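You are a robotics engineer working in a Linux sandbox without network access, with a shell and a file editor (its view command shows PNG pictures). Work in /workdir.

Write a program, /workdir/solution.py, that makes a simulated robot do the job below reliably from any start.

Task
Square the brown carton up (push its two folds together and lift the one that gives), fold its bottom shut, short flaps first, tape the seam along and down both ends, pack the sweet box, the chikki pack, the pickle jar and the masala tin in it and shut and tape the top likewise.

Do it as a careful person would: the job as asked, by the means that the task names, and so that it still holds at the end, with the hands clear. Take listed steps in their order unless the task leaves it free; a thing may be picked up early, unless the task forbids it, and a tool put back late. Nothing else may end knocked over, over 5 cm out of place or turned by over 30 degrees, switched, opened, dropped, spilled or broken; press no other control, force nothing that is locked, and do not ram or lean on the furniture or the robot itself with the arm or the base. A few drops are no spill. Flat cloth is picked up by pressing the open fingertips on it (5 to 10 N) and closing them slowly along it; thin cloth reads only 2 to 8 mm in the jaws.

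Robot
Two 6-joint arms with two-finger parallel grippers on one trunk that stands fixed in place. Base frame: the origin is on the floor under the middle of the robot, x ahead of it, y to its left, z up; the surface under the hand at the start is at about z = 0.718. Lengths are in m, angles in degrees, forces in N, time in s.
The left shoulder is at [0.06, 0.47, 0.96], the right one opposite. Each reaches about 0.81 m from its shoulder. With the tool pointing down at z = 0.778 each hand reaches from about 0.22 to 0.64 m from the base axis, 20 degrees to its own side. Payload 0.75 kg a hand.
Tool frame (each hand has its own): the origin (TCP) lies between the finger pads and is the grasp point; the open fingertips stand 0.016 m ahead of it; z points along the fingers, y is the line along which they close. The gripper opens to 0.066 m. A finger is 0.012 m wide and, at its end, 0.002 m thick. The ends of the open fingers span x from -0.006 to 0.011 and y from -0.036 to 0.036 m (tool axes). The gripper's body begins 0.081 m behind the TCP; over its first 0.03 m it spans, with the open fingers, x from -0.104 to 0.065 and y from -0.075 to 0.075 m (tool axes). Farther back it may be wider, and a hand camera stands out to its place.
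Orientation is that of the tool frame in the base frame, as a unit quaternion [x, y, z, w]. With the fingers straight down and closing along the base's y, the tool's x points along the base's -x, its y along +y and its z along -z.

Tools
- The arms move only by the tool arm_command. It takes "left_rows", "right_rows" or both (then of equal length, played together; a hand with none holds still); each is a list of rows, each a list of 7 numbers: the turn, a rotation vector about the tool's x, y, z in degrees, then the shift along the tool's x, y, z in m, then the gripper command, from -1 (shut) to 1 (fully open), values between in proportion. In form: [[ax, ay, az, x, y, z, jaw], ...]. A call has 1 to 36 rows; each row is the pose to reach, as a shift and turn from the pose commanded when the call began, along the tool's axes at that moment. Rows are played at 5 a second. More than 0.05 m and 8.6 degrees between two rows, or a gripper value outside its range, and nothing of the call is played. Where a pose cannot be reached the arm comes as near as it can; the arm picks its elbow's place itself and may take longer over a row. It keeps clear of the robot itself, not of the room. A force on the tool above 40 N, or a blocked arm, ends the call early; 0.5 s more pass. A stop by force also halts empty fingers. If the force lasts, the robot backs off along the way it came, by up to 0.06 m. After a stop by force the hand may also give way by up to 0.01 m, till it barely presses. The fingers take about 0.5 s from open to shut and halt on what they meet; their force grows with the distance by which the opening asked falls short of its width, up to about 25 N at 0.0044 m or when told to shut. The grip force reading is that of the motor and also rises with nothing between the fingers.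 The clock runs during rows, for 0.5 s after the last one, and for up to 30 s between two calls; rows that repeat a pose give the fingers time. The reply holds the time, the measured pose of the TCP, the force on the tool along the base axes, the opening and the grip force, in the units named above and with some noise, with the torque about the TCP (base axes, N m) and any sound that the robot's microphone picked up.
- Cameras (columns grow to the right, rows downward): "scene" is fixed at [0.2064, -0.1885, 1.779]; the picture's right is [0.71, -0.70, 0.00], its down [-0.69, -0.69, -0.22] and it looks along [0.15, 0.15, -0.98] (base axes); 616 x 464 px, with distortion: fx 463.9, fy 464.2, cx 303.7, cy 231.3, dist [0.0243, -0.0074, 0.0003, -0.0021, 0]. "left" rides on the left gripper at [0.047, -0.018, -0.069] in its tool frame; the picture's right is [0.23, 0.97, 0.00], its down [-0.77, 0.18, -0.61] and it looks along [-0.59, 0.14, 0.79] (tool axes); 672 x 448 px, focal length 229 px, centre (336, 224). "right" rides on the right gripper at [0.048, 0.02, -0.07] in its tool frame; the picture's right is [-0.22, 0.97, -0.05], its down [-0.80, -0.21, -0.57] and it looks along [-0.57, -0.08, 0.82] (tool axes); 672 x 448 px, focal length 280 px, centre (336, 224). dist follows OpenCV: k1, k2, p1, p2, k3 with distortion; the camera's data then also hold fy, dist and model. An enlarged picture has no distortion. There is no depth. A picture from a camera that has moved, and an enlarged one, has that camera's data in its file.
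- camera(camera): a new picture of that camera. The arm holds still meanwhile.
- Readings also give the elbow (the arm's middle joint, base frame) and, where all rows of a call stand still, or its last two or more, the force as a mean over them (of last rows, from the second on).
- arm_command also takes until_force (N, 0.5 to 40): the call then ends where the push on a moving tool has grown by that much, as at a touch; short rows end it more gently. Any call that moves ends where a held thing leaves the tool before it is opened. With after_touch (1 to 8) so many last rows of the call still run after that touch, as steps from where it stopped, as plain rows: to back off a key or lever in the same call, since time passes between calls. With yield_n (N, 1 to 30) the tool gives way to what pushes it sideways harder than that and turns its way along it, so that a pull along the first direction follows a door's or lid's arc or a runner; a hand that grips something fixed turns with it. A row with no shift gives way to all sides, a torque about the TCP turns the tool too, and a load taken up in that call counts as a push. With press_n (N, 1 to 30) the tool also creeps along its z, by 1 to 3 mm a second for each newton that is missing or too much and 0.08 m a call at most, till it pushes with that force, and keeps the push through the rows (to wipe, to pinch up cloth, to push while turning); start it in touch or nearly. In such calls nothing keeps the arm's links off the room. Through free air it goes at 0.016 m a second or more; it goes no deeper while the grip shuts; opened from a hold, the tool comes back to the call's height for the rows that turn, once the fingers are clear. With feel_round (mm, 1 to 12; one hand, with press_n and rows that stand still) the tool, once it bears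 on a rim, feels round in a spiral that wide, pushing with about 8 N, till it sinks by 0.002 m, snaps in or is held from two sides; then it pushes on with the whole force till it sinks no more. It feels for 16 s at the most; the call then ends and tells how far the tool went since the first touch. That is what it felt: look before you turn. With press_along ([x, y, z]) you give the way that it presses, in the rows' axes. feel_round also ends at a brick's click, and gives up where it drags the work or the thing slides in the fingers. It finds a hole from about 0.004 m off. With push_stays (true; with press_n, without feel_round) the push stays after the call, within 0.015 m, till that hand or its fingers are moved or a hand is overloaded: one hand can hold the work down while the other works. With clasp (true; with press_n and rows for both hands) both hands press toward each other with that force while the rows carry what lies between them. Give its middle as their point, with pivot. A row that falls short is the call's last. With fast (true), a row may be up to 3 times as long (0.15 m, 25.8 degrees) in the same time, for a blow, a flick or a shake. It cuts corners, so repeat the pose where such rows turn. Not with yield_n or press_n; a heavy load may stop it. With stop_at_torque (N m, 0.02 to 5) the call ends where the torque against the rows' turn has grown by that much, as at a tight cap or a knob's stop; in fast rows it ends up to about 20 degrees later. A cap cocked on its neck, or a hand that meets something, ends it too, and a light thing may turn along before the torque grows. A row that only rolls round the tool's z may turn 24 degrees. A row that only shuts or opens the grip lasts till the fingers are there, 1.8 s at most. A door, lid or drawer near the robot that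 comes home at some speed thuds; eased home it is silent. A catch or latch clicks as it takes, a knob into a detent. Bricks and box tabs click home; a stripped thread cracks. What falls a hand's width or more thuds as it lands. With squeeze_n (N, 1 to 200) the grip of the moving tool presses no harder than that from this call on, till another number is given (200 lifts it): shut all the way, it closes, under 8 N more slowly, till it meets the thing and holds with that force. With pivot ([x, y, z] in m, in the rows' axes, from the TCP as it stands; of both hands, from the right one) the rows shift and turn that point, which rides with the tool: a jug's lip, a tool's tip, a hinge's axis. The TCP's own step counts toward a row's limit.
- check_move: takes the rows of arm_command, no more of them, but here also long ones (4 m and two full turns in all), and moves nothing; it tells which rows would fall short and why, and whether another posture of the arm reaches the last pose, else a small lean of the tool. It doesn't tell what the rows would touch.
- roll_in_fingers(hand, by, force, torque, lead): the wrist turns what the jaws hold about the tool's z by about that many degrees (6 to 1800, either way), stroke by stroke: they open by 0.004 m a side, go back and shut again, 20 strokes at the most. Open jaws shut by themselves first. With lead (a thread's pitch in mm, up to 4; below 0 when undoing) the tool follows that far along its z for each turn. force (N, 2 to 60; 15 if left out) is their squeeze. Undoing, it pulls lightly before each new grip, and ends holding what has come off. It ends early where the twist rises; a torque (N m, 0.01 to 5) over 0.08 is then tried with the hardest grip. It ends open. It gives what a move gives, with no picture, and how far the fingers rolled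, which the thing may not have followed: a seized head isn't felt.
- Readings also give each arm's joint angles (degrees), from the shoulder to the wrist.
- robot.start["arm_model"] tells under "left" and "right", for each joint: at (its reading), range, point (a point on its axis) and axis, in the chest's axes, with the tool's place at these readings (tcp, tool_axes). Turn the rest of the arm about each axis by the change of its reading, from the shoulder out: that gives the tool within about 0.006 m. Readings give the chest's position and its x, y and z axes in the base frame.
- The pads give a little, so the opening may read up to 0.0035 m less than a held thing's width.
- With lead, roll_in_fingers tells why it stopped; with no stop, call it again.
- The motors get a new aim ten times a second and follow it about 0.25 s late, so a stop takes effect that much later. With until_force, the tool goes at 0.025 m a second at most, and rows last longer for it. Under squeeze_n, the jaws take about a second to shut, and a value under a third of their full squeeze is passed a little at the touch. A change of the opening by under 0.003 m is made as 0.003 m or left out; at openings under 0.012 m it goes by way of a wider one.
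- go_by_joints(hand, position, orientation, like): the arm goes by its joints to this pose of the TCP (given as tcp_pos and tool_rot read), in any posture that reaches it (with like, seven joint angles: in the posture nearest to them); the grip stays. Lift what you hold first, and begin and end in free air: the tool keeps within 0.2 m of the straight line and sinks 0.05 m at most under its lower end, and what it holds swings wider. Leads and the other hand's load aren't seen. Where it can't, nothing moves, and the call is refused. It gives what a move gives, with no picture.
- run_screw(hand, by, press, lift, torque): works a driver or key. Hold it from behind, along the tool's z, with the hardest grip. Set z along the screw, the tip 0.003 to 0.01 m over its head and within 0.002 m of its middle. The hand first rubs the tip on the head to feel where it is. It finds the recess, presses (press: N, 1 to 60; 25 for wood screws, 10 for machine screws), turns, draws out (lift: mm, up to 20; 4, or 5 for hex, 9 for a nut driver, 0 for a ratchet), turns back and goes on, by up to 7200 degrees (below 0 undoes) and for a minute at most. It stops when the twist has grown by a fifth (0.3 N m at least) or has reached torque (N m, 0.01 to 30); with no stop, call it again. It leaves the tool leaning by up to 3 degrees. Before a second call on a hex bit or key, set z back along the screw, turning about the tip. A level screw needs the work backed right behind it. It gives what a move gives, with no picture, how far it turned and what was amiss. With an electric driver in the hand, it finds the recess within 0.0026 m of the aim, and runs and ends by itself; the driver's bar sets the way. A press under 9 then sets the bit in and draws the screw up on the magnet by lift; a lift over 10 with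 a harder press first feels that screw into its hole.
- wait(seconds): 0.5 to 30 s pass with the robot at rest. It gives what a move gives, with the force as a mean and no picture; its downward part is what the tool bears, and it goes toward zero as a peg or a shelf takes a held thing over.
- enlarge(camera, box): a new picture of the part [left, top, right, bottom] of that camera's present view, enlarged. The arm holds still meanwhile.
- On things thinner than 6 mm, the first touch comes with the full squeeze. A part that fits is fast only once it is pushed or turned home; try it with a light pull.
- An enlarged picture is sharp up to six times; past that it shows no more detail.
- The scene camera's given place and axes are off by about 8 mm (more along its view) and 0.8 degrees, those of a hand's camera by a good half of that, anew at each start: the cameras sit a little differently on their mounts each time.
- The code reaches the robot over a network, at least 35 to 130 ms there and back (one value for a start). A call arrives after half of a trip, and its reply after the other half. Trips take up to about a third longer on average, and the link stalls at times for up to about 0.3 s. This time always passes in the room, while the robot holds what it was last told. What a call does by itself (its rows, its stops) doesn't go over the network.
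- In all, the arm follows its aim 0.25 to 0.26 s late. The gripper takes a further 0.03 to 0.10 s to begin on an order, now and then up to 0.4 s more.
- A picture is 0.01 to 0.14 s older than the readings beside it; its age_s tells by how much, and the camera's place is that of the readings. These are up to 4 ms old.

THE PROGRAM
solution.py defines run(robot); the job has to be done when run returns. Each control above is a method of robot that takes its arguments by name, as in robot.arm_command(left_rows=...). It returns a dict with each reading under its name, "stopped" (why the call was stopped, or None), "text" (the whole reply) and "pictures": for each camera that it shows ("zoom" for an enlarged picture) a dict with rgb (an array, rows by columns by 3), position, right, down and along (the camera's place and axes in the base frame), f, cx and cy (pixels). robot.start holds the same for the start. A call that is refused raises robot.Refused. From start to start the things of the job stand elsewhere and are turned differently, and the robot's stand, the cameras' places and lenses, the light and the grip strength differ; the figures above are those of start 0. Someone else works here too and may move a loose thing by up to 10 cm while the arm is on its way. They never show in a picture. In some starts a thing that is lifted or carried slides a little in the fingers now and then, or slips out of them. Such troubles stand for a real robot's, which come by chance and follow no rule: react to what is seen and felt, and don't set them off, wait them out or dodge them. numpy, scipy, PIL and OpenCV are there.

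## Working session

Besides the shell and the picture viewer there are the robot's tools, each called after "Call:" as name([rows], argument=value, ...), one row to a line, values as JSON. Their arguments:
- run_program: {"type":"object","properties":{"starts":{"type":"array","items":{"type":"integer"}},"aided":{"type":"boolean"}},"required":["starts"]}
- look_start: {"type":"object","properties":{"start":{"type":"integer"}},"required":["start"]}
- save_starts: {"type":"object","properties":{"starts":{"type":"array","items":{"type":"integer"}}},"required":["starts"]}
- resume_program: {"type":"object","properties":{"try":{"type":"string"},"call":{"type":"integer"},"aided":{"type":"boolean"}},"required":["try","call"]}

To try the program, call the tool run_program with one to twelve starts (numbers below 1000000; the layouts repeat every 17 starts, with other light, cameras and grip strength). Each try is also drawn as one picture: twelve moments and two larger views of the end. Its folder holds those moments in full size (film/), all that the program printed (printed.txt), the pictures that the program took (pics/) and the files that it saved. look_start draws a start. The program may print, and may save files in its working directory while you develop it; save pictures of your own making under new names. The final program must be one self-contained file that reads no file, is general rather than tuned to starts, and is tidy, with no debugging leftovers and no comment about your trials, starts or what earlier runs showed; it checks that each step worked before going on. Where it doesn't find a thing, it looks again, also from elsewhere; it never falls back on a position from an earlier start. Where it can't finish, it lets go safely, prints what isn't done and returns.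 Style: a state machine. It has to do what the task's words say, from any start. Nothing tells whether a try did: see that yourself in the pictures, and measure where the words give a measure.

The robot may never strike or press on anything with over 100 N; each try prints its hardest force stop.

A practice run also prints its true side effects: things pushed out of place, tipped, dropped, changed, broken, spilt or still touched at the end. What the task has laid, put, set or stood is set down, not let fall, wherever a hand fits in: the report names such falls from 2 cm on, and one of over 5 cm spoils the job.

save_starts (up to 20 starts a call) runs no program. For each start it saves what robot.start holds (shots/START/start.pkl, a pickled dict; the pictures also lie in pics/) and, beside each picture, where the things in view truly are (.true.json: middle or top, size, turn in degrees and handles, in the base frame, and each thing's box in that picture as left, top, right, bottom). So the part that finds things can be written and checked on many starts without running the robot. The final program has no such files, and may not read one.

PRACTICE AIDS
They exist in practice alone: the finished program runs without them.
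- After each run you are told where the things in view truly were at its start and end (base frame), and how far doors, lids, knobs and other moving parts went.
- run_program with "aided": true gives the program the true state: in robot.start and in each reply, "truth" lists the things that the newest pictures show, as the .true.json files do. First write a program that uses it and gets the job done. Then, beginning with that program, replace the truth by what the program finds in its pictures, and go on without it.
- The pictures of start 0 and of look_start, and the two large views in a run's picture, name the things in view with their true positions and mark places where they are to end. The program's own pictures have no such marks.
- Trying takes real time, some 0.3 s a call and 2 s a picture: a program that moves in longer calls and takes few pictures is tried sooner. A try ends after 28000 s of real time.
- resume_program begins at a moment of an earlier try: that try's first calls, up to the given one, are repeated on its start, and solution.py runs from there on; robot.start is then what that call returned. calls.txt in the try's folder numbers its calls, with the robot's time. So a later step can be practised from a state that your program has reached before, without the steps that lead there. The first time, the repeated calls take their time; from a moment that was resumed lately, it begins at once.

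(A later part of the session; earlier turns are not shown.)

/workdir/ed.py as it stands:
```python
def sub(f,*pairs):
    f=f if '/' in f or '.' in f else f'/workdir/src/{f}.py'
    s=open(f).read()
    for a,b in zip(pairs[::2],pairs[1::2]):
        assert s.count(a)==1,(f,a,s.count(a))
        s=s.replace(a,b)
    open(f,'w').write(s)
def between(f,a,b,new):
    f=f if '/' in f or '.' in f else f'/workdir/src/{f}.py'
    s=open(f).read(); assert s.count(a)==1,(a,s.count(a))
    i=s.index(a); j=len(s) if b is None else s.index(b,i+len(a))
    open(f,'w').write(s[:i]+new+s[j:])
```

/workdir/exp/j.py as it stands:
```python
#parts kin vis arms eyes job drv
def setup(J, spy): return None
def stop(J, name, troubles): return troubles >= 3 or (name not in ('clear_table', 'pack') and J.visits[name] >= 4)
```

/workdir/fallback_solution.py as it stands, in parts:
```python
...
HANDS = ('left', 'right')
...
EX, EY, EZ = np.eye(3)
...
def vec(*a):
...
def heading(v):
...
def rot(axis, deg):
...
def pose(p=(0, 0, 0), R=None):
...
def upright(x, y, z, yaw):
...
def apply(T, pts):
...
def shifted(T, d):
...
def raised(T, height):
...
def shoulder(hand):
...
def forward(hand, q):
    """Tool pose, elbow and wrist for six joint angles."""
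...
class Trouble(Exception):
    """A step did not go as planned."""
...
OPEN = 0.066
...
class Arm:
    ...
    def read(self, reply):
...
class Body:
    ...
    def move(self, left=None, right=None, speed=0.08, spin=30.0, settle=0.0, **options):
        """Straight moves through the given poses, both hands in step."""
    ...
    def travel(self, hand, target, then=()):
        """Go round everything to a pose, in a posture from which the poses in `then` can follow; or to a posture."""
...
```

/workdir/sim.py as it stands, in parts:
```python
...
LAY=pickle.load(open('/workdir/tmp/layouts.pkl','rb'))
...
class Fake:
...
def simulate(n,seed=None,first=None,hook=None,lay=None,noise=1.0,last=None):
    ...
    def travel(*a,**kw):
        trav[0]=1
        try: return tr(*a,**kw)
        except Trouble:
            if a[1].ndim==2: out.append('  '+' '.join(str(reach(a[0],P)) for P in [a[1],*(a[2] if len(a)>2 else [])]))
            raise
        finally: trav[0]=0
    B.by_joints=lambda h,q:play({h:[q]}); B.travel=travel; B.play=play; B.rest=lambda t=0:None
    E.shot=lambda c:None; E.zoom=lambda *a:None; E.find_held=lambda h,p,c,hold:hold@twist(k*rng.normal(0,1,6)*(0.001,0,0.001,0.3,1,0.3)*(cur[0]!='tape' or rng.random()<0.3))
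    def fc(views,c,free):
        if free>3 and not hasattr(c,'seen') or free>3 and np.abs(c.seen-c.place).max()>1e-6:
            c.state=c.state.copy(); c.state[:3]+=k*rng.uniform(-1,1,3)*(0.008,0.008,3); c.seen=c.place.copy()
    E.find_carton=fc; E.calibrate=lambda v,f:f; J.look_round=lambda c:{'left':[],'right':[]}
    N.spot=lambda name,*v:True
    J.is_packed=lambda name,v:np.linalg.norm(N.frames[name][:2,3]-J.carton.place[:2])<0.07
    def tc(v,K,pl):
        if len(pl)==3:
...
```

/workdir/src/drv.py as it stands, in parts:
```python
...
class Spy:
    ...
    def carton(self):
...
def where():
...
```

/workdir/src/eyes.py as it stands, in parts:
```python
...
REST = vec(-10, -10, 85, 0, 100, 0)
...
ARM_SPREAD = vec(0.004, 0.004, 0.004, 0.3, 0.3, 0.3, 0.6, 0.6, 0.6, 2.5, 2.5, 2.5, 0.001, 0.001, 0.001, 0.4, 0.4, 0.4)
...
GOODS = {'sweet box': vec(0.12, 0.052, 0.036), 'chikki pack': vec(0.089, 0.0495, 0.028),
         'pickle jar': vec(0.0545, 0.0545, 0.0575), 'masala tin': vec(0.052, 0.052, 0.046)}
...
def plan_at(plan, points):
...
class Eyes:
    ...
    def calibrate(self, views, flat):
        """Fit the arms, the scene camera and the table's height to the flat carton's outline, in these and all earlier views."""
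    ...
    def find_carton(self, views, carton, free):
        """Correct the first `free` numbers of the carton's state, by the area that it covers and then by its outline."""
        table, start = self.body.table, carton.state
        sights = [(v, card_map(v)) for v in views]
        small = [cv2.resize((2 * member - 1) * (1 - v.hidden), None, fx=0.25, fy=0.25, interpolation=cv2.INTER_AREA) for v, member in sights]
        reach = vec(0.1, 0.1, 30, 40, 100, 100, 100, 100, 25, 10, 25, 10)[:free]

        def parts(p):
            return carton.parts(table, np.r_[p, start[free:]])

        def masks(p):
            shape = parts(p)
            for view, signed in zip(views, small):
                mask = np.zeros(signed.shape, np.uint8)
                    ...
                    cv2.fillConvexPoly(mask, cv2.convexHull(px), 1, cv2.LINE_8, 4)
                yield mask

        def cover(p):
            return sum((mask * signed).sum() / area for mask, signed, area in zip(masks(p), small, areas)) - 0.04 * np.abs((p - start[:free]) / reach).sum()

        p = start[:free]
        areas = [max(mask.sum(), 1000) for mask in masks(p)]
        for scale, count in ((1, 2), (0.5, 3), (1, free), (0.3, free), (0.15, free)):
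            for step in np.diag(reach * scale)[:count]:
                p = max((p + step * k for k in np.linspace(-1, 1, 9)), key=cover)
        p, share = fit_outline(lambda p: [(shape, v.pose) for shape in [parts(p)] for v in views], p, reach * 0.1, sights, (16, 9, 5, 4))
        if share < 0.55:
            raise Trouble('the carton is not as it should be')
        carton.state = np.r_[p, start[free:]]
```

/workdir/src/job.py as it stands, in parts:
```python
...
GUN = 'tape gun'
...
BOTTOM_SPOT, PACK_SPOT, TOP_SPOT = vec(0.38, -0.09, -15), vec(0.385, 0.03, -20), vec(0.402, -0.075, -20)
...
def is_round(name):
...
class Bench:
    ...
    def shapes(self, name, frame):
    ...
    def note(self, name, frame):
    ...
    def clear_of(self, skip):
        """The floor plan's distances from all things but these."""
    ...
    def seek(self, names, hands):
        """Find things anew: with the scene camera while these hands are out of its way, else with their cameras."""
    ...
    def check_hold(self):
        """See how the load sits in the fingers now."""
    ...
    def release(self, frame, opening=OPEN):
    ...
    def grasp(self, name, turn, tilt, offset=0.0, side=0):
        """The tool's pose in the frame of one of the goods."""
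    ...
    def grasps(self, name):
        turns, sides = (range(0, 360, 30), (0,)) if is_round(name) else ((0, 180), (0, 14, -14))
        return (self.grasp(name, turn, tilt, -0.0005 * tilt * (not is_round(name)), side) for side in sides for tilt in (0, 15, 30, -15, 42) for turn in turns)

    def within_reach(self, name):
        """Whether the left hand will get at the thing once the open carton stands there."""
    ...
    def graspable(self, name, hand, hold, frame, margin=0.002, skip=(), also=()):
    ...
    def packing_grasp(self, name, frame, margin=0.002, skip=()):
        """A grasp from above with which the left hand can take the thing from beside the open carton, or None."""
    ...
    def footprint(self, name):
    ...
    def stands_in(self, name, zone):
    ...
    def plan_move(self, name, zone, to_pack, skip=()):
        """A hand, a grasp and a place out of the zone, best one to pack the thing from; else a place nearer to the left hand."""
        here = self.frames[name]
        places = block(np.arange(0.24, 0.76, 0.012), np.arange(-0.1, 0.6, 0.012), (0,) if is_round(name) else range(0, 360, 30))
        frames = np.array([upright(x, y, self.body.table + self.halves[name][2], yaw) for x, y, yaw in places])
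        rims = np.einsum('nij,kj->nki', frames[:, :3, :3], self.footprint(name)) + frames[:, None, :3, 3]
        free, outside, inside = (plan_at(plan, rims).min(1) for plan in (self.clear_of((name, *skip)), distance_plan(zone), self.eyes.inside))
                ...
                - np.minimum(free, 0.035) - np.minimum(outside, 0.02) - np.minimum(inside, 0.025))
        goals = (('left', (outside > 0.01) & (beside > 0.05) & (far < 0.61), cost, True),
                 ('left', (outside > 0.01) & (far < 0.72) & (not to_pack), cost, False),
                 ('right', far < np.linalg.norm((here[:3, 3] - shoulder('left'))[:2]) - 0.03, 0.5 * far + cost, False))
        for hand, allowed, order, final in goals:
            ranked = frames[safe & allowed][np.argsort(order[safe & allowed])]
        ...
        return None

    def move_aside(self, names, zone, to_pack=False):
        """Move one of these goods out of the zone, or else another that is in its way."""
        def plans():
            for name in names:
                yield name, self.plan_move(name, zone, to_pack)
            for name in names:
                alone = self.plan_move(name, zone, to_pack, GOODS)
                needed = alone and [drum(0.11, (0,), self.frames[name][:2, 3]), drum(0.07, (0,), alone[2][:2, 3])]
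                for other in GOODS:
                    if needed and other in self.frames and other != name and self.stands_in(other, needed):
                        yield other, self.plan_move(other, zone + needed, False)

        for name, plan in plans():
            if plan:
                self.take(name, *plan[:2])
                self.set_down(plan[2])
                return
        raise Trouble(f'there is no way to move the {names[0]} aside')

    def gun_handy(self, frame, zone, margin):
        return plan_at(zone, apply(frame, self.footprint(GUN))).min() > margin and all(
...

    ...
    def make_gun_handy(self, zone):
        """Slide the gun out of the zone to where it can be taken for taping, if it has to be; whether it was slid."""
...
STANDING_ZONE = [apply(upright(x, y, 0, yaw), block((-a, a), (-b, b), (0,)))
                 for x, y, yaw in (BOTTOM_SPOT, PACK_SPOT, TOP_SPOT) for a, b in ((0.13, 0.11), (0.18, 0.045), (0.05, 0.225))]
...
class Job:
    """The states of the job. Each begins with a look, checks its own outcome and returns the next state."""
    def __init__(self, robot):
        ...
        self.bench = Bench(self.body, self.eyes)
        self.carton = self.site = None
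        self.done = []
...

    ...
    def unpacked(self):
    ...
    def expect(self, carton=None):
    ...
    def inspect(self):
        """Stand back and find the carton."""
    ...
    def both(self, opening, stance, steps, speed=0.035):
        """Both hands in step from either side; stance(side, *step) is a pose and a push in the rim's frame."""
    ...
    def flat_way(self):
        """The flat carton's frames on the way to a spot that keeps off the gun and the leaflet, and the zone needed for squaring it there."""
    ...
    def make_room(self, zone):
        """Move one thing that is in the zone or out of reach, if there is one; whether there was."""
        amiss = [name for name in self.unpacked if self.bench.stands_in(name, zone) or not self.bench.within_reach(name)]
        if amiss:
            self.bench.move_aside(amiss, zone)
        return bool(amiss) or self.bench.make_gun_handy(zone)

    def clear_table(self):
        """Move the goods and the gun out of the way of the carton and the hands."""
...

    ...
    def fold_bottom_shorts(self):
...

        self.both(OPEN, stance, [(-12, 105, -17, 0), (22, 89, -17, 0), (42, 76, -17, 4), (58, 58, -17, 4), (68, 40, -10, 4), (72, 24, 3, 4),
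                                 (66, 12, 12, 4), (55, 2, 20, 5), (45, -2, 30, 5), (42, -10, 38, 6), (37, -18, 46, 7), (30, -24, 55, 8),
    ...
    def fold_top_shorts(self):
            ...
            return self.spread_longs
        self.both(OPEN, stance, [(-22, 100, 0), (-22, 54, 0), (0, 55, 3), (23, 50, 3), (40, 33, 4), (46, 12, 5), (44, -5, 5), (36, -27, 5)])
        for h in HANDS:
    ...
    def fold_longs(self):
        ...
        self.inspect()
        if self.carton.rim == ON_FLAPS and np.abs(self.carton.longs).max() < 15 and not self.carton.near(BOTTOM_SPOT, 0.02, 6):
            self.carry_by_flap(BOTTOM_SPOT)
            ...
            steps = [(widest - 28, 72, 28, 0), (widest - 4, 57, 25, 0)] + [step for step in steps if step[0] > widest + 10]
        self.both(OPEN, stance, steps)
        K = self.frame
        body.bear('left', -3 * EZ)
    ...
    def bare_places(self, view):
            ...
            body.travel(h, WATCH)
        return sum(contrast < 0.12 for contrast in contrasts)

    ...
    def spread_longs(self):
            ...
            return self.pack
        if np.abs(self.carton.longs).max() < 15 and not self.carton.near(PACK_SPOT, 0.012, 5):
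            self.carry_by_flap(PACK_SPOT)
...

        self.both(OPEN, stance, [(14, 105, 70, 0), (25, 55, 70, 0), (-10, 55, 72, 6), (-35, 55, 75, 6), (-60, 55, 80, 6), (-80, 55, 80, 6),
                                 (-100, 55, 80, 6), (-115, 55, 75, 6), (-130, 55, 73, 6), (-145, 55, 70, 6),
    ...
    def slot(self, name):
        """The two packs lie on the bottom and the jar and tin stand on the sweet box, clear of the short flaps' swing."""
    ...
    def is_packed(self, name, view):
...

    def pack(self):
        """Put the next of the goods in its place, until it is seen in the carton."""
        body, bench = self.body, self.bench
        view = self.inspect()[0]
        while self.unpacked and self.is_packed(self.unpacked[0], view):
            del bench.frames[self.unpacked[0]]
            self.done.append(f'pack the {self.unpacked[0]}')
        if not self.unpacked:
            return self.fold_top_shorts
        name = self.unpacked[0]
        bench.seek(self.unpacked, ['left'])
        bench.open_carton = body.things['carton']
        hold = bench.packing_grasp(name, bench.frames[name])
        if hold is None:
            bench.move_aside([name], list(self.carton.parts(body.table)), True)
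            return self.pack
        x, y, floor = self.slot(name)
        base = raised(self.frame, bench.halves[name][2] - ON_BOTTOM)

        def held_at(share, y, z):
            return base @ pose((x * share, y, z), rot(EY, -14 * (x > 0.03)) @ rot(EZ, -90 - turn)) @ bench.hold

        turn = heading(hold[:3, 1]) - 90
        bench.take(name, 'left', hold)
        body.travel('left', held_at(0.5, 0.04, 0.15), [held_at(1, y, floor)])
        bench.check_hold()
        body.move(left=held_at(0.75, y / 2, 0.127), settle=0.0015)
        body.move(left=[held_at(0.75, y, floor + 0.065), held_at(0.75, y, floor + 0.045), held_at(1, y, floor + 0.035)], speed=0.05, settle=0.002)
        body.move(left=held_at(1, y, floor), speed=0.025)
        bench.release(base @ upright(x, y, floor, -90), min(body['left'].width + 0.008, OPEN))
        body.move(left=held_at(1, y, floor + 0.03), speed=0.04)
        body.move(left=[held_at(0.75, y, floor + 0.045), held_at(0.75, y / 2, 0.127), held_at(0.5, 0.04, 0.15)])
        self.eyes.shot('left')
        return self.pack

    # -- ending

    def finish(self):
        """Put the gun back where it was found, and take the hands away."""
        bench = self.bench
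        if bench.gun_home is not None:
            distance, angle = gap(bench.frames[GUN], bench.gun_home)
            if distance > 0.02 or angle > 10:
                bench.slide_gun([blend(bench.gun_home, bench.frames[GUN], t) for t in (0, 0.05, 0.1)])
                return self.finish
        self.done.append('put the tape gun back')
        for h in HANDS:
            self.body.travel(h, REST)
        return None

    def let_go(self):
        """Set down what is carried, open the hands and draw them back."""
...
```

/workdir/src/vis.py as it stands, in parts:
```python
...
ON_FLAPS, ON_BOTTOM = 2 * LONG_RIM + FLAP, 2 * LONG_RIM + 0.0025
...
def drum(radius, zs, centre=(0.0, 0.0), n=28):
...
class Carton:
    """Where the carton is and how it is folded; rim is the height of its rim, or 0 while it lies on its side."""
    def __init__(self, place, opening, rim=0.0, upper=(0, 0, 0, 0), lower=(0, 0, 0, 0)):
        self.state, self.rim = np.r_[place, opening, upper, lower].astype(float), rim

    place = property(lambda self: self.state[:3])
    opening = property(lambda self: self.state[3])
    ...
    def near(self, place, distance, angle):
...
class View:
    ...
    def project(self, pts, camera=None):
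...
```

```bash
cd /workdir && export OMP_NUM_THREADS=1 OPENBLAS_NUM_THREADS=1 && cat > tmp/e.py <<'E'
exec(open('/workdir/ed.py').read())
sub('sim.py',"E.find_held=lambda h,p,c,hold:","E.find_held=lambda h,p,g,hold:")
sub('vis','''        self.state, self.rim = np.r_[place, opening, upper, lower].astype(float), rim
''','''        self.state, self.rim = np.r_[place, opening, upper, lower].astype(float), rim
        self.longs_bent = self.shorts_bent = False
''')
between('eyes','''        reach = vec(0.1, 0.1, 30, 40''','''        for scale, count in''','''        flaps = [100 if bent else 6 for bent in (carton.longs_bent, carton.shorts_bent) * 2]
        reach = vec(0.1, 0.1, 30, 40, *flaps, 25, 10, 25, 10)[:free]

        def parts(p):
            return carton.parts(table, np.r_[p, start[free:]])

        def masks(shape):
            for view, signed in zip(views, small):
                mask = np.zeros(signed.shape, np.uint8)
                for px in np.clip((view.project(shape) - 1.5) * 4, -3e4, 3e4).astype(np.int32):
                    cv2.fillConvexPoly(mask, cv2.convexHull(px), 1, cv2.LINE_8, 4)
                yield mask

        def cover(p):
            """What shows through the opening may be of any colour."""
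            shape = parts(p)
            shares = [np.where(card, signed, within * np.maximum(signed, 0)).sum() / area
                      for card, within, signed, area in zip(masks(shape), masks(shape[:4].reshape(1, -1, 3)), small, areas)]
            return sum(shares) - 0.04 * np.abs((p - start[:free]) / reach).sum()

        p = start[:free]
        areas = [max(mask.sum(), 1000) for mask in masks(parts(p))]
''')
sub('job','''        self.both(OPEN, stance, [(-12, 105''','''        self.carton.shorts_bent = True
        self.both(OPEN, stance, [(-12, 105''','''        self.both(OPEN, stance, [(-22, 100, 0)''','''        self.carton.shorts_bent = True
        self.both(OPEN, stance, [(-22, 100, 0)''',
"if self.carton.rim == ON_FLAPS and np.abs(self.carton.longs).max() < 15 and not","if not self.carton.longs_bent and not",
"        self.both(OPEN, stance, steps)\n","        self.carton.longs_bent = True\n        self.both(OPEN, stance, steps)\n",
"if np.abs(self.carton.longs).max() < 15 and not self.carton.near(PACK","if not self.carton.longs_bent and not self.carton.near(PACK",
"        self.both(OPEN, stance, [(14, 105, 70, 0)","        self.carton.longs_bent = True\n        self.both(OPEN, stance, [(14, 105, 70, 0)")
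E
python3 tmp/e.py; cat > gsim.py <<'E'
"""Monte Carlo of the goods logic alone: python3 gsim.py "layouts" nseeds [v]"""
import sys; A=sys.argv; sys.argv=A[:1]
exec(open('/workdir/sim.py').read().split("def simulate")[0])
def one(a):
    n,seed=a; L=LAY[n]; rng=np.random.default_rng(seed*17+n); t0=time.time()
    J=Job(Fake(n)); B,E,N=J.body,J.eyes,J.bench; out=[]
    S=upright(*rng.normal(0,0.004,2),0,0)
    B.table=L['flat'][3]; E.inside=L['inside']-rng.uniform(0,0.01); B.things={'leaflet':[L['leaflet']]}
    for h in HANDS:
        B[h].calibrate(rng.normal(0,1,18)*ARM_SPREAD); B[h].goal=B[h].q=REST; B[h].sure=True; B[h].reading=forward(h,REST)[0]
    J.expect(Carton(L['flat'][:3],2.1))
    for g,(F,half) in L['goods'].items(): N.halves[g]=half; N.note(g,S@F)
    N.note(GUN,S@L['G']); N.make_gun_handy=lambda z:False; N.seek=lambda *a:None; count=[0]; when=rng.integers(0,8,2)
    def take(name,hand,hold):
        count[0]+=1
        if count[0]-1 in when:
            for _ in range(100):
                F=shifted(N.frames[name],rot(EZ,rng.uniform(0,360))@EX*rng.uniform(0.05,0.1)); rim=apply(F,N.footprint(name))
                if plan_at(N.clear_of([name]),rim).min()>0.015 and plan_at(E.inside,rim).min()>0.02 and min(np.linalg.norm((F[:3,3]-shoulder(h))[:2]) for h in HANDS)<0.66 and F[0,3]>0.28:
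                    N.note(name,F); out.append('moved'+name[0]); raise Trouble('moved')
        N.load=name; out.append(name[0]+hand[0].upper())
    def set_down(F): N.note(N.load,F@upright(*rng.normal(0,0.002,2),0,rng.normal(0,1.5))); out[-1]+='(%.0f,%.0f)'%tuple(F[:2,3]*100); N.load=None
    N.take=take; N.set_down=set_down; N.check_hold=lambda:None
    def loop(f,k):
        for i in range(k):
            try:
                if not f(): return
            except Trouble as e:
                if str(e)!='moved': raise
        raise Trouble('LOOP')
    try:
        loop(lambda:J.make_room(STANDING_ZONE+J.flat_way()[1]),14); out.append('|')
        J.expect(Carton(BOTTOM_SPOT,90,ON_FLAPS,(90,)*4)); loop(lambda:J.make_room(STANDING_ZONE),6); out.append('|')
        J.expect(Carton(PACK_SPOT+rng.normal(0,1,3)*(0.003,0.003,1),90,ON_BOTTOM,(-77,0,-77,0),(90,)*4))
        J.inspect=lambda:[None]; J.is_packed=lambda name,v:np.linalg.norm(N.frames[name][:2,3]-J.carton.place[:2])<0.07
        B.travel=B.move=B.grip=lambda *a,**k:None; E.shot=lambda c:None
        def take2(name,hand,hold): take(name,hand,hold); N.hold=hold; N.hand=hand
        N.take=take2
        loop(lambda:J.pack()==J.pack,16); ok=True
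    except Trouble as e: out.append('FAIL '+str(e)+str({k[0]:((F[:2,3]*100).round().astype(int).tolist(),round(heading(F[:3,0]))) for k,F in N.frames.items() if k!=GUN})); ok=False
    return a,ok,count[0],' '.join(out),time.time()-t0,(J if len(A)>4 else None)
if __name__=='__main__':
    from multiprocessing import Pool
    R=list(Pool(2).imap(one,[(n,s) for n in eval(A[1]) for s in range(int(A[2]))]))
    for r in R:
        if not r[1] or len(A)>3: print(r[0],r[3])
    print('fail',sum(not r[1] for r in R),'of',len(R),'takes',{n:round(float(np.mean([r[2] for r in R if r[0][0]==n])),1) for n in eval(A[1])},'time max %.0f'%max(r[4] for r in R))
E
time python3 gsim.py "range(17)" 6
```

```text
(3, 2) sL(55,21) cL(47,31) mL(32,36) | | moveds sL(56,22) moveds FAIL there is no way to move the sweet box aside{'c': ([47, 31], 153), 's': ([62, 16], 60), 'm': ([32, 36], 125), 'p': ([37, 27], 153)}
(9, 0) sL(49,28) movedc pL(37,32) mL(60,32) | | sL movedc FAIL there is no way to move the chikki pack aside{'c': ([60, 10], -64), 'm': ([60, 32], -12), 'p': ([37, 32], -165)}
(14, 1) cL(52,27) pR(37,8) pL(41,31) movedm movedm mL(61,28) | | mL(44,22) FAIL there is no way to move the sweet box aside{'c': ([51, 27], -29), 's': ([59, 15], 66), 'm': ([44, 22], 149), 'p': ([41, 31], 168)}
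(14, 4) movedc cL(52,27) pR(35,9) pL(41,31) mL(62,28) | | mL(44,22) FAIL there is no way to move the sweet box aside{'c': ([52, 27], -29), 's': ([60, 16], 66), 'm': ([44, 23], 146), 'p': ([41, 31], 172)}
fail 4 of 102 takes {0: 9.2, 1: 10.7, 2: 9.0, 3: 9.0, 4: 8.8, 5: 9.3, 6: 10.2, 7: 8.5, 8: 10.2, 9: 9.3, 10: 10.2, 11: 9.2, 12: 9.7, 13: 7.5, 14: 11.2, 15: 9.8, 16: 10.3} time max 6
real	1m48.209s
user	3m31.884s
sys	0m2.066s
```

```bash
cd /workdir && export OMP_NUM_THREADS=1 OPENBLAS_NUM_THREADS=1; cat > tmp/g1.py <<'E'
import sys; sys.argv=['x','[3]','1','v','J']; __name__='x'
exec(open('/workdir/gsim.py').read())
for a,name in (((3,2),'sweet box'),((9,0),'chikki pack')):
    J=one(a)[-1]; N,B=J.bench,J.body; zone=list(J.carton.parts(B.table)); print(a)
    for hand,side,tilt,turn in itertools.product(HANDS,(0,14,-14,26,-26),(0,15,30,-15,-30,42),(0,180)):
        hold=N.grasp(name,turn,tilt,-0.0005*tilt,side)
        if N.graspable(name,hand,hold,N.frames[name]): print(' ',hand,side,tilt,turn,end=';')
    sh=lambda p:p and (p[0],p[2][:2,3],round(heading(p[2][:3,0])))
    print(sh(N.plan_move(name,zone,True,GOODS)),sh(N.plan_move(name,zone,False)))
E
python3 tmp/g1.py
```

```text
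(3, 2)
  left -26 0 0;  left -26 -15 0;None None
(9, 0)
None None
```

```bash
cd /workdir && export OMP_NUM_THREADS=1 OPENBLAS_NUM_THREADS=1 && cat > tmp/e.py <<'E'
exec(open('/workdir/ed.py').read())
sub('job',"((0, 180), (0, 14, -14))","((0, 180), (0, 14, -14, 25, -25))",
'''        goals = (('left', (outside > 0.01) & (beside > 0.05) & (far < 0.61), cost, True),
                 ('left', (outside > 0.01) & (far < 0.72) & (not to_pack), cost, False),
                 ('right', far < np.linalg.norm((here[:3, 3] - shoulder('left'))[:2]) - 0.03, 0.5 * far + cost, False))
''','''        nearer = far < np.linalg.norm((here[:3, 3] - shoulder('left'))[:2]) - 0.03
        goals = (('left', (outside > 0.01) & (beside > 0.05) & (far < 0.61), cost, True),
                 ('left', (outside > 0.01) & (far < 0.72) & (not to_pack), cost, False),
                 ('right', nearer, 0.5 * far + cost, False))
''',
'''        """Move one of these goods out of the zone, or else another that is in its way."""
        def plans():
            for name in names:
                yield name, self.plan_move(name, zone, to_pack)
            for name in names:
                alone = self.plan_move(name, zone, to_pack, GOODS)
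                needed = alone and [drum(0.11, (0,), self.frames[name][:2, 3]), drum(0.07, (0,), alone[2][:2, 3])]
                for other in GOODS:
                    if needed and other in self.frames and other != name and self.stands_in(other, needed):
                        yield other, self.plan_move(other, zone + needed, False)

        for name, plan in plans():
            if plan:
                self.take(name, *plan[:2])
                self.set_down(plan[2])
                return
        raise Trouble(f'there is no way to move the {names[0]} aside')
''','''        """Move one of these goods out of the zone, or else another that is in its way; whether there was a way to."""
        def plans():
            for name in names:
                yield name, self.plan_move(name, zone, to_pack)
            for name, count in itertools.product(names, (1, 2, 3)):
                for others in itertools.combinations([other for other in GOODS if other in self.frames and other != name], count):
                    if alone := self.plan_move(name, zone, to_pack, others):
                        needed = [drum(0.11, (0,), self.frames[name][:2, 3]), drum(0.07, (0,), alone[2][:2, 3])]
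                        for other in others:
                            yield other, self.plan_move(other, zone + needed + self.shapes(other, self.frames[other]), False)

        for name, plan in plans():
            if plan:
                self.take(name, *plan[:2])
                self.set_down(plan[2])
                return True
        return False
''','''        if amiss:
            self.bench.move_aside(amiss, zone)
''','''        if amiss and not self.bench.move_aside(amiss, zone):
            raise Trouble(f'there is no way to move the {amiss[0]} aside')
''',"self.carton = self.site = None","self.carton = self.site = self.packing = None")
between('job','    def pack(self):','    # -- ending','''    def pack(self):
        """Put the next of the goods in its place, until it is seen in the carton."""
        bench, view = self.bench, self.inspect()[0]
        if self.packing in self.unpacked and self.is_packed(self.packing, view):
            del bench.frames[self.packing]
            self.done.append(f'pack the {self.packing}')
        if not self.unpacked:
            return self.fold_top_shorts
        bench.seek(self.unpacked, ['left'])
        bench.open_carton = self.body.things['carton']
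        for name in [name for name in self.unpacked if not is_round(name)] or self.unpacked:
            hold = bench.packing_grasp(name, bench.frames[name])
            if hold is not None:
                self.put_in(name, hold)
                return self.pack
            if bench.move_aside([name], list(self.carton.parts(self.body.table)), True):
                return self.pack
        raise Trouble(f'the {self.unpacked[0]} is out of reach')

    def put_in(self, name, hold):
        body, bench = self.body, self.bench
        x, y, floor = self.slot(name)
        base = raised(self.frame, bench.halves[name][2] - ON_BOTTOM)

        def held_at(share, y, z):
            return base @ pose((x * share, y, z), rot(EY, -14 * (x > 0.03)) @ rot(EZ, -heading(hold[:3, 1]))) @ bench.hold

        bench.take(name, 'left', hold)
        self.packing = name
        body.travel('left', held_at(0.5, 0.04, 0.15), [held_at(1, y, floor)])
        bench.check_hold()
        body.move(left=held_at(0.75, y / 2, 0.127), settle=0.0015)
        body.move(left=[held_at(0.75, y, floor + 0.065), held_at(0.75, y, floor + 0.045), held_at(1, y, floor + 0.035)], speed=0.05, settle=0.002)
        body.move(left=held_at(1, y, floor), speed=0.025)
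        bench.release(base @ upright(x, y, floor, -90), min(body['left'].width + 0.008, OPEN))
        body.move(left=held_at(1, y, floor + 0.03), speed=0.04)
        body.move(left=[held_at(0.75, y, floor + 0.045), held_at(0.75, y / 2, 0.127), held_at(0.5, 0.04, 0.15)])

''')
sub('job',"return sum(contrast < 0.12 for contrast in contrasts)","return sum(contrast < 0.05 for contrast in contrasts)")
E
python3 tmp/e.py; time python3 gsim.py "(14,3,0,6)" 16
```

```text
(14, 8) cL(52,27) pR(36,7) pL(41,31) mL(64,27) | | pL(71,25) moveds moveds cL FAIL the sweet box is out of reach{'s': ([56, 5], 66), 'm': ([64, 27], 157), 'p': ([71, 25], 177)}
(14, 10) cL(52,27) pR(35,9) pL(41,31) mL(64,27) | | pL(72,25) moveds cL FAIL the sweet box is out of reach{'s': ([59, 8], 66), 'm': ([64, 27], 160), 'p': ([72, 25], 180)}
(14, 15) moveds cL(50,28) pR(35,9) movedp pL(40,31) mL(66,15) | | pL(43,24) pL(40,32) pL(43,24) pL(40,32) pL(43,24) pL(40,32) pL(40,25) pL(41,32) pL(41,25) pL(40,33) pL(40,26) pL(41,33) pL(40,26) pL(41,33) pL(40,26) pL(41,33) FAIL LOOP{'c': ([50, 29], -29), 's': ([60, 23], 66), 'm': ([66, 15], 154), 'p': ([41, 33], 174)}
fail 3 of 64 takes {14: 12.7, 3: 9.2, 0: 8.9, 6: 10.4} time max 129
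real	2m51.585s
user	5m22.842s
sys	0m2.012s
```

```bash
cd /workdir && export OMP_NUM_THREADS=1 OPENBLAS_NUM_THREADS=1 && python3 sim.py "range(17)" 300 | cut -c1-150 | tail -28; ./mk.py exp/j.py
```

```text
(0, 300) 863s drags 1 pack 5 sL0 cL0 mL0
(1, 301) 956s drags 1 pack 5 sL0 cL0 pL0 mL15 tR0 tR0
(2, 302) 939s drags 1 pack 5 sL0 cL0 mL0 tR0 tR0
(3, 303) 985s drags 3 pack 5 sL0 cL20 mL15 tR0 tR0
(4, 304) 927s drags 1 pack 5 pL0 cL33 mL0 tR0 tR0
(5, 305) 919s drags 1 pack 5 sL0 cL30 pL0 tR0 tR0
(6, 306) 986s drags 4 pack 5 sL0 cL14 pL0 mL15
(7, 307) 901s drags 1 pack 5 sL0 cL15 pL0 tR12 tR12
(8, 308) 928s drags 1 pack 5 sL0 cL15 pL30 mL0
(9, 309) 929s drags 1 pack 5 sL0 cL30 pL0 mL0 tR0 tR0
(10, 310) 968s drags 2 pack 7 cL0 mL0 tR0 tR0
(11, 311) 928s drags 1 pack 5 cL0 pL0 mL0 tR0 tR0
(12, 312) 927s drags 1 pack 5 sL0 cL15 pL0 mL0
(13, 313) 902s drags 1 pack 5 pL0 mL0 tR0 tR0
(14, 314) 967s drags 1 pack 6 sL14 cL0 pR15 pL15 mL42
(15, 315) 899s drags 1 pack 5 sL0 pL30 mL0
(16, 316) 940s drags 1 pack 5 sL0 cL0 pL0 mL15 tR0 tR0
slack elbow |q5| platform leaflet arm
('clear_table', 'left') [  3.6  38.    9.8  19.8  75.9 388.6]
('slide_flat', 'left') [  4.2  39.7  13.2  34.8 200.5  43.4]
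('stand_up', 'right') [ 26.2  41.2  22.4  -2.1 223.2 159.5]
('tape', 'right') [ 13.2  51.3  25.1  19.2  20.1 -14.6]
('tape', 'left') [ 27.2  75.   43.7 148.  272.4 -16. ]
('turn_over', 'right') [  5.5 120.   39.2  -1.2 198.7 153.6]
('tape2', 'right') [  8.6  59.6  21.6  -4.3  12.6 -16.1]
('tape2', 'left') [ 16.2  70.3  49.5 141.6 214.3 -17.1]
('clear_table', 'right') [  6.2  27.2  16.   21.9  94.  395.1]
```

```bash
cd /workdir && export OMP_NUM_THREADS=1 OPENBLAS_NUM_THREADS=1 && cat > tmp/e.py <<'E'
exec(open('/workdir/ed.py').read())
between('job','    def move_aside(','    def gun_handy(','''    def move_aside(self, name, zone, to_pack=False):
        """Move one of the goods out of the zone; whether there was a way to."""
        plan = self.plan_move(name, zone, to_pack)
        if plan:
            self.take(name, *plan[:2])
            self.set_down(plan[2])
        return bool(plan)

    def make_way(self, name, zone, to_pack=False):
        """Move one of the goods that keep this one from being moved; whether there was a way to."""
        others = [other for other in GOODS if other in self.frames and other != name]
        for group in [*([other] for other in others), others]:
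            if plan := self.plan_move(name, zone, to_pack, group):
                needed = [drum(0.11, (0,), self.frames[name][:2, 3]), drum(0.09, (0,), plan[2][:2, 3])]
                if any(self.stands_in(other, needed) and self.move_aside(other, zone + needed) for other in group):
                    return True
        return False

''')
between('job','''        amiss = [name for name in self.unpacked''','''    def clear_table''','''        bench = self.bench
        amiss = [name for name in self.unpacked if bench.stands_in(name, zone) or not bench.within_reach(name)]
        if not amiss:
            return bench.make_gun_handy(zone)
        first = self.unpacked[0]
        if bench.packing_grasp(first, bench.frames[first], -0.002, GOODS) is None and bench.move_aside(first, zone, True):
            return True
        if any(move(name, zone) for move in (bench.move_aside, bench.make_way) for name in amiss):
            return True
        raise Trouble(f'there is no way to move the {amiss[0]} aside')

''')
between('job','''        for name in [name for name in self.unpacked if not is_round''','''    def put_in''','''        names, zone = [name for name in self.unpacked if not is_round(name)] or self.unpacked, list(self.carton.parts(self.body.table))
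        for name in names:
            hold = bench.packing_grasp(name, bench.frames[name])
            if hold is not None:
                self.put_in(name, hold)
            if hold is not None or bench.move_aside(name, zone, True):
                return self.pack
        if not any(bench.make_way(name, zone, True) for name in names):
            raise Trouble(f'the {names[0]} is out of reach')
        return self.pack

''')
E
python3 tmp/e.py; time python3 gsim.py "(14,)" 20 v | cut -c1-170;  time python3 gsim.py "(0,3,4,6,10,15)" 10; ./mk.py exp/j.py
```

```text
(14, 0) sL(56,22) cL(43,31) pR(37,8) movedp pL(62,27) movedm mR(35,9) mL(67,18) | | cL sL(53,25) sL pL mL(56,24) mL
(14, 1) sL(56,22) cL(43,31) pR(35,9) movedp movedp pL(62,28) mL(65,12) | | sL cL pL mL(55,22) mL
(14, 2) moveds sL(56,22) cL(43,31) pR(35,6) movedp pL(65,27) mL(65,15) | | sL cL pL mL(55,21) mL
(14, 3) moveds cL(47,30) pR(35,9) pL(61,14) mL(37,25) | | sL movedc cL pL(55,21) pL mL
(14, 4) moveds sL(58,26) cL(43,31) pR(35,8) pL(55,19) mL(67,19) | | sL(58,28) moveds sL(58,28) sL cL pL mL(56,24) mL
(14, 5) sL(56,22) cL(43,31) pR(35,7) movedp pL(65,26) mL(65,12) | | sL movedc cL(43,26) cL pL mL(55,21) mL
(14, 6) sL(56,22) cL(43,31) movedp pR(35,3) pL(64,27) mL(65,12) | | sL(53,25) sL cL pL mL(55,21) mL
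(14, 7) sL(56,22) cL(43,31) pR(35,9) movedp movedp pL(62,28) mL(66,15) | | sL(54,22) sL cL pL mL(55,21) mL
(14, 8) sL(56,22) cL(43,31) pR(37,7) pL(65,26) mL(65,12) | | moveds moveds sL cL pL mL(55,22) mL
(14, 9) sL(56,22) cL(43,31) pR(35,6) pL(62,28) mL(65,12) | | sL cL movedp pL mL(55,22) mL
(14, 10) sL(56,22) cL(43,31) pR(37,7) pL(64,27) mL(65,12) | | sL(54,25) sL cL pL mL(55,22) mL
(14, 11) sL(56,22) movedc cL(43,31) movedp pR(35,4) pL(64,27) mR(36,4) mR(34,7) mL(67,18) | | sL(54,25) sL cL pL mL(56,24) mL
(14, 12) sL(56,22) cL(43,31) movedp pR(36,10) movedp pL(65,26) mL(66,14) | | sL cL pL mL(55,21) mL
(14, 13) sL(56,22) cL(44,31) movedp pR(34,4) pL(65,27) mL(66,15) | | sL movedc cL pL mL(56,24) mL
(14, 14) moveds moveds sL(56,22) cL(43,31) pR(37,8) pL(65,26) mL(65,12) | | sL cL pL mL(55,22) mL
(14, 15) moveds sL(56,24) cL(42,31) movedp pR(36,10) pL(62,28) mL(66,16) | | sL(53,25) sL cL pL mL(55,21) mL
(14, 16) moveds sL(56,22) cL(44,31) pR(35,9) pL(65,27) mL(66,15) | | sL movedc cL pL mL(56,24) mL
(14, 17) sL(56,22) cL(43,31) pR(37,7) pL(66,26) movedm movedm mR(36,12) mL(65,16) | | sL cL pL(58,26) pL mL(55,21) mL
(14, 18) moveds sL(56,22) cL(44,31) pR(35,10) movedp pL(65,27) mL(66,15) | | sL cL pL mL(56,24) mL
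(14, 19) sL(56,22) cL(43,31) pR(35,9) movedp pL(65,26) mL(65,12) | | sL cL pL(58,26) pL mL(54,22) mL
fail 0 of 20 takes {14: 12.4} time max 5
fail 0 of 60 takes {0: 9.0, 3: 9.6, 4: 8.8, 6: 10.5, 10: 9.7, 15: 10.2} time max 5
real	0m32.551s
user	1m2.067s
sys	0m0.424s

real	1m9.778s
user	2m14.701s
sys	0m1.387s
```

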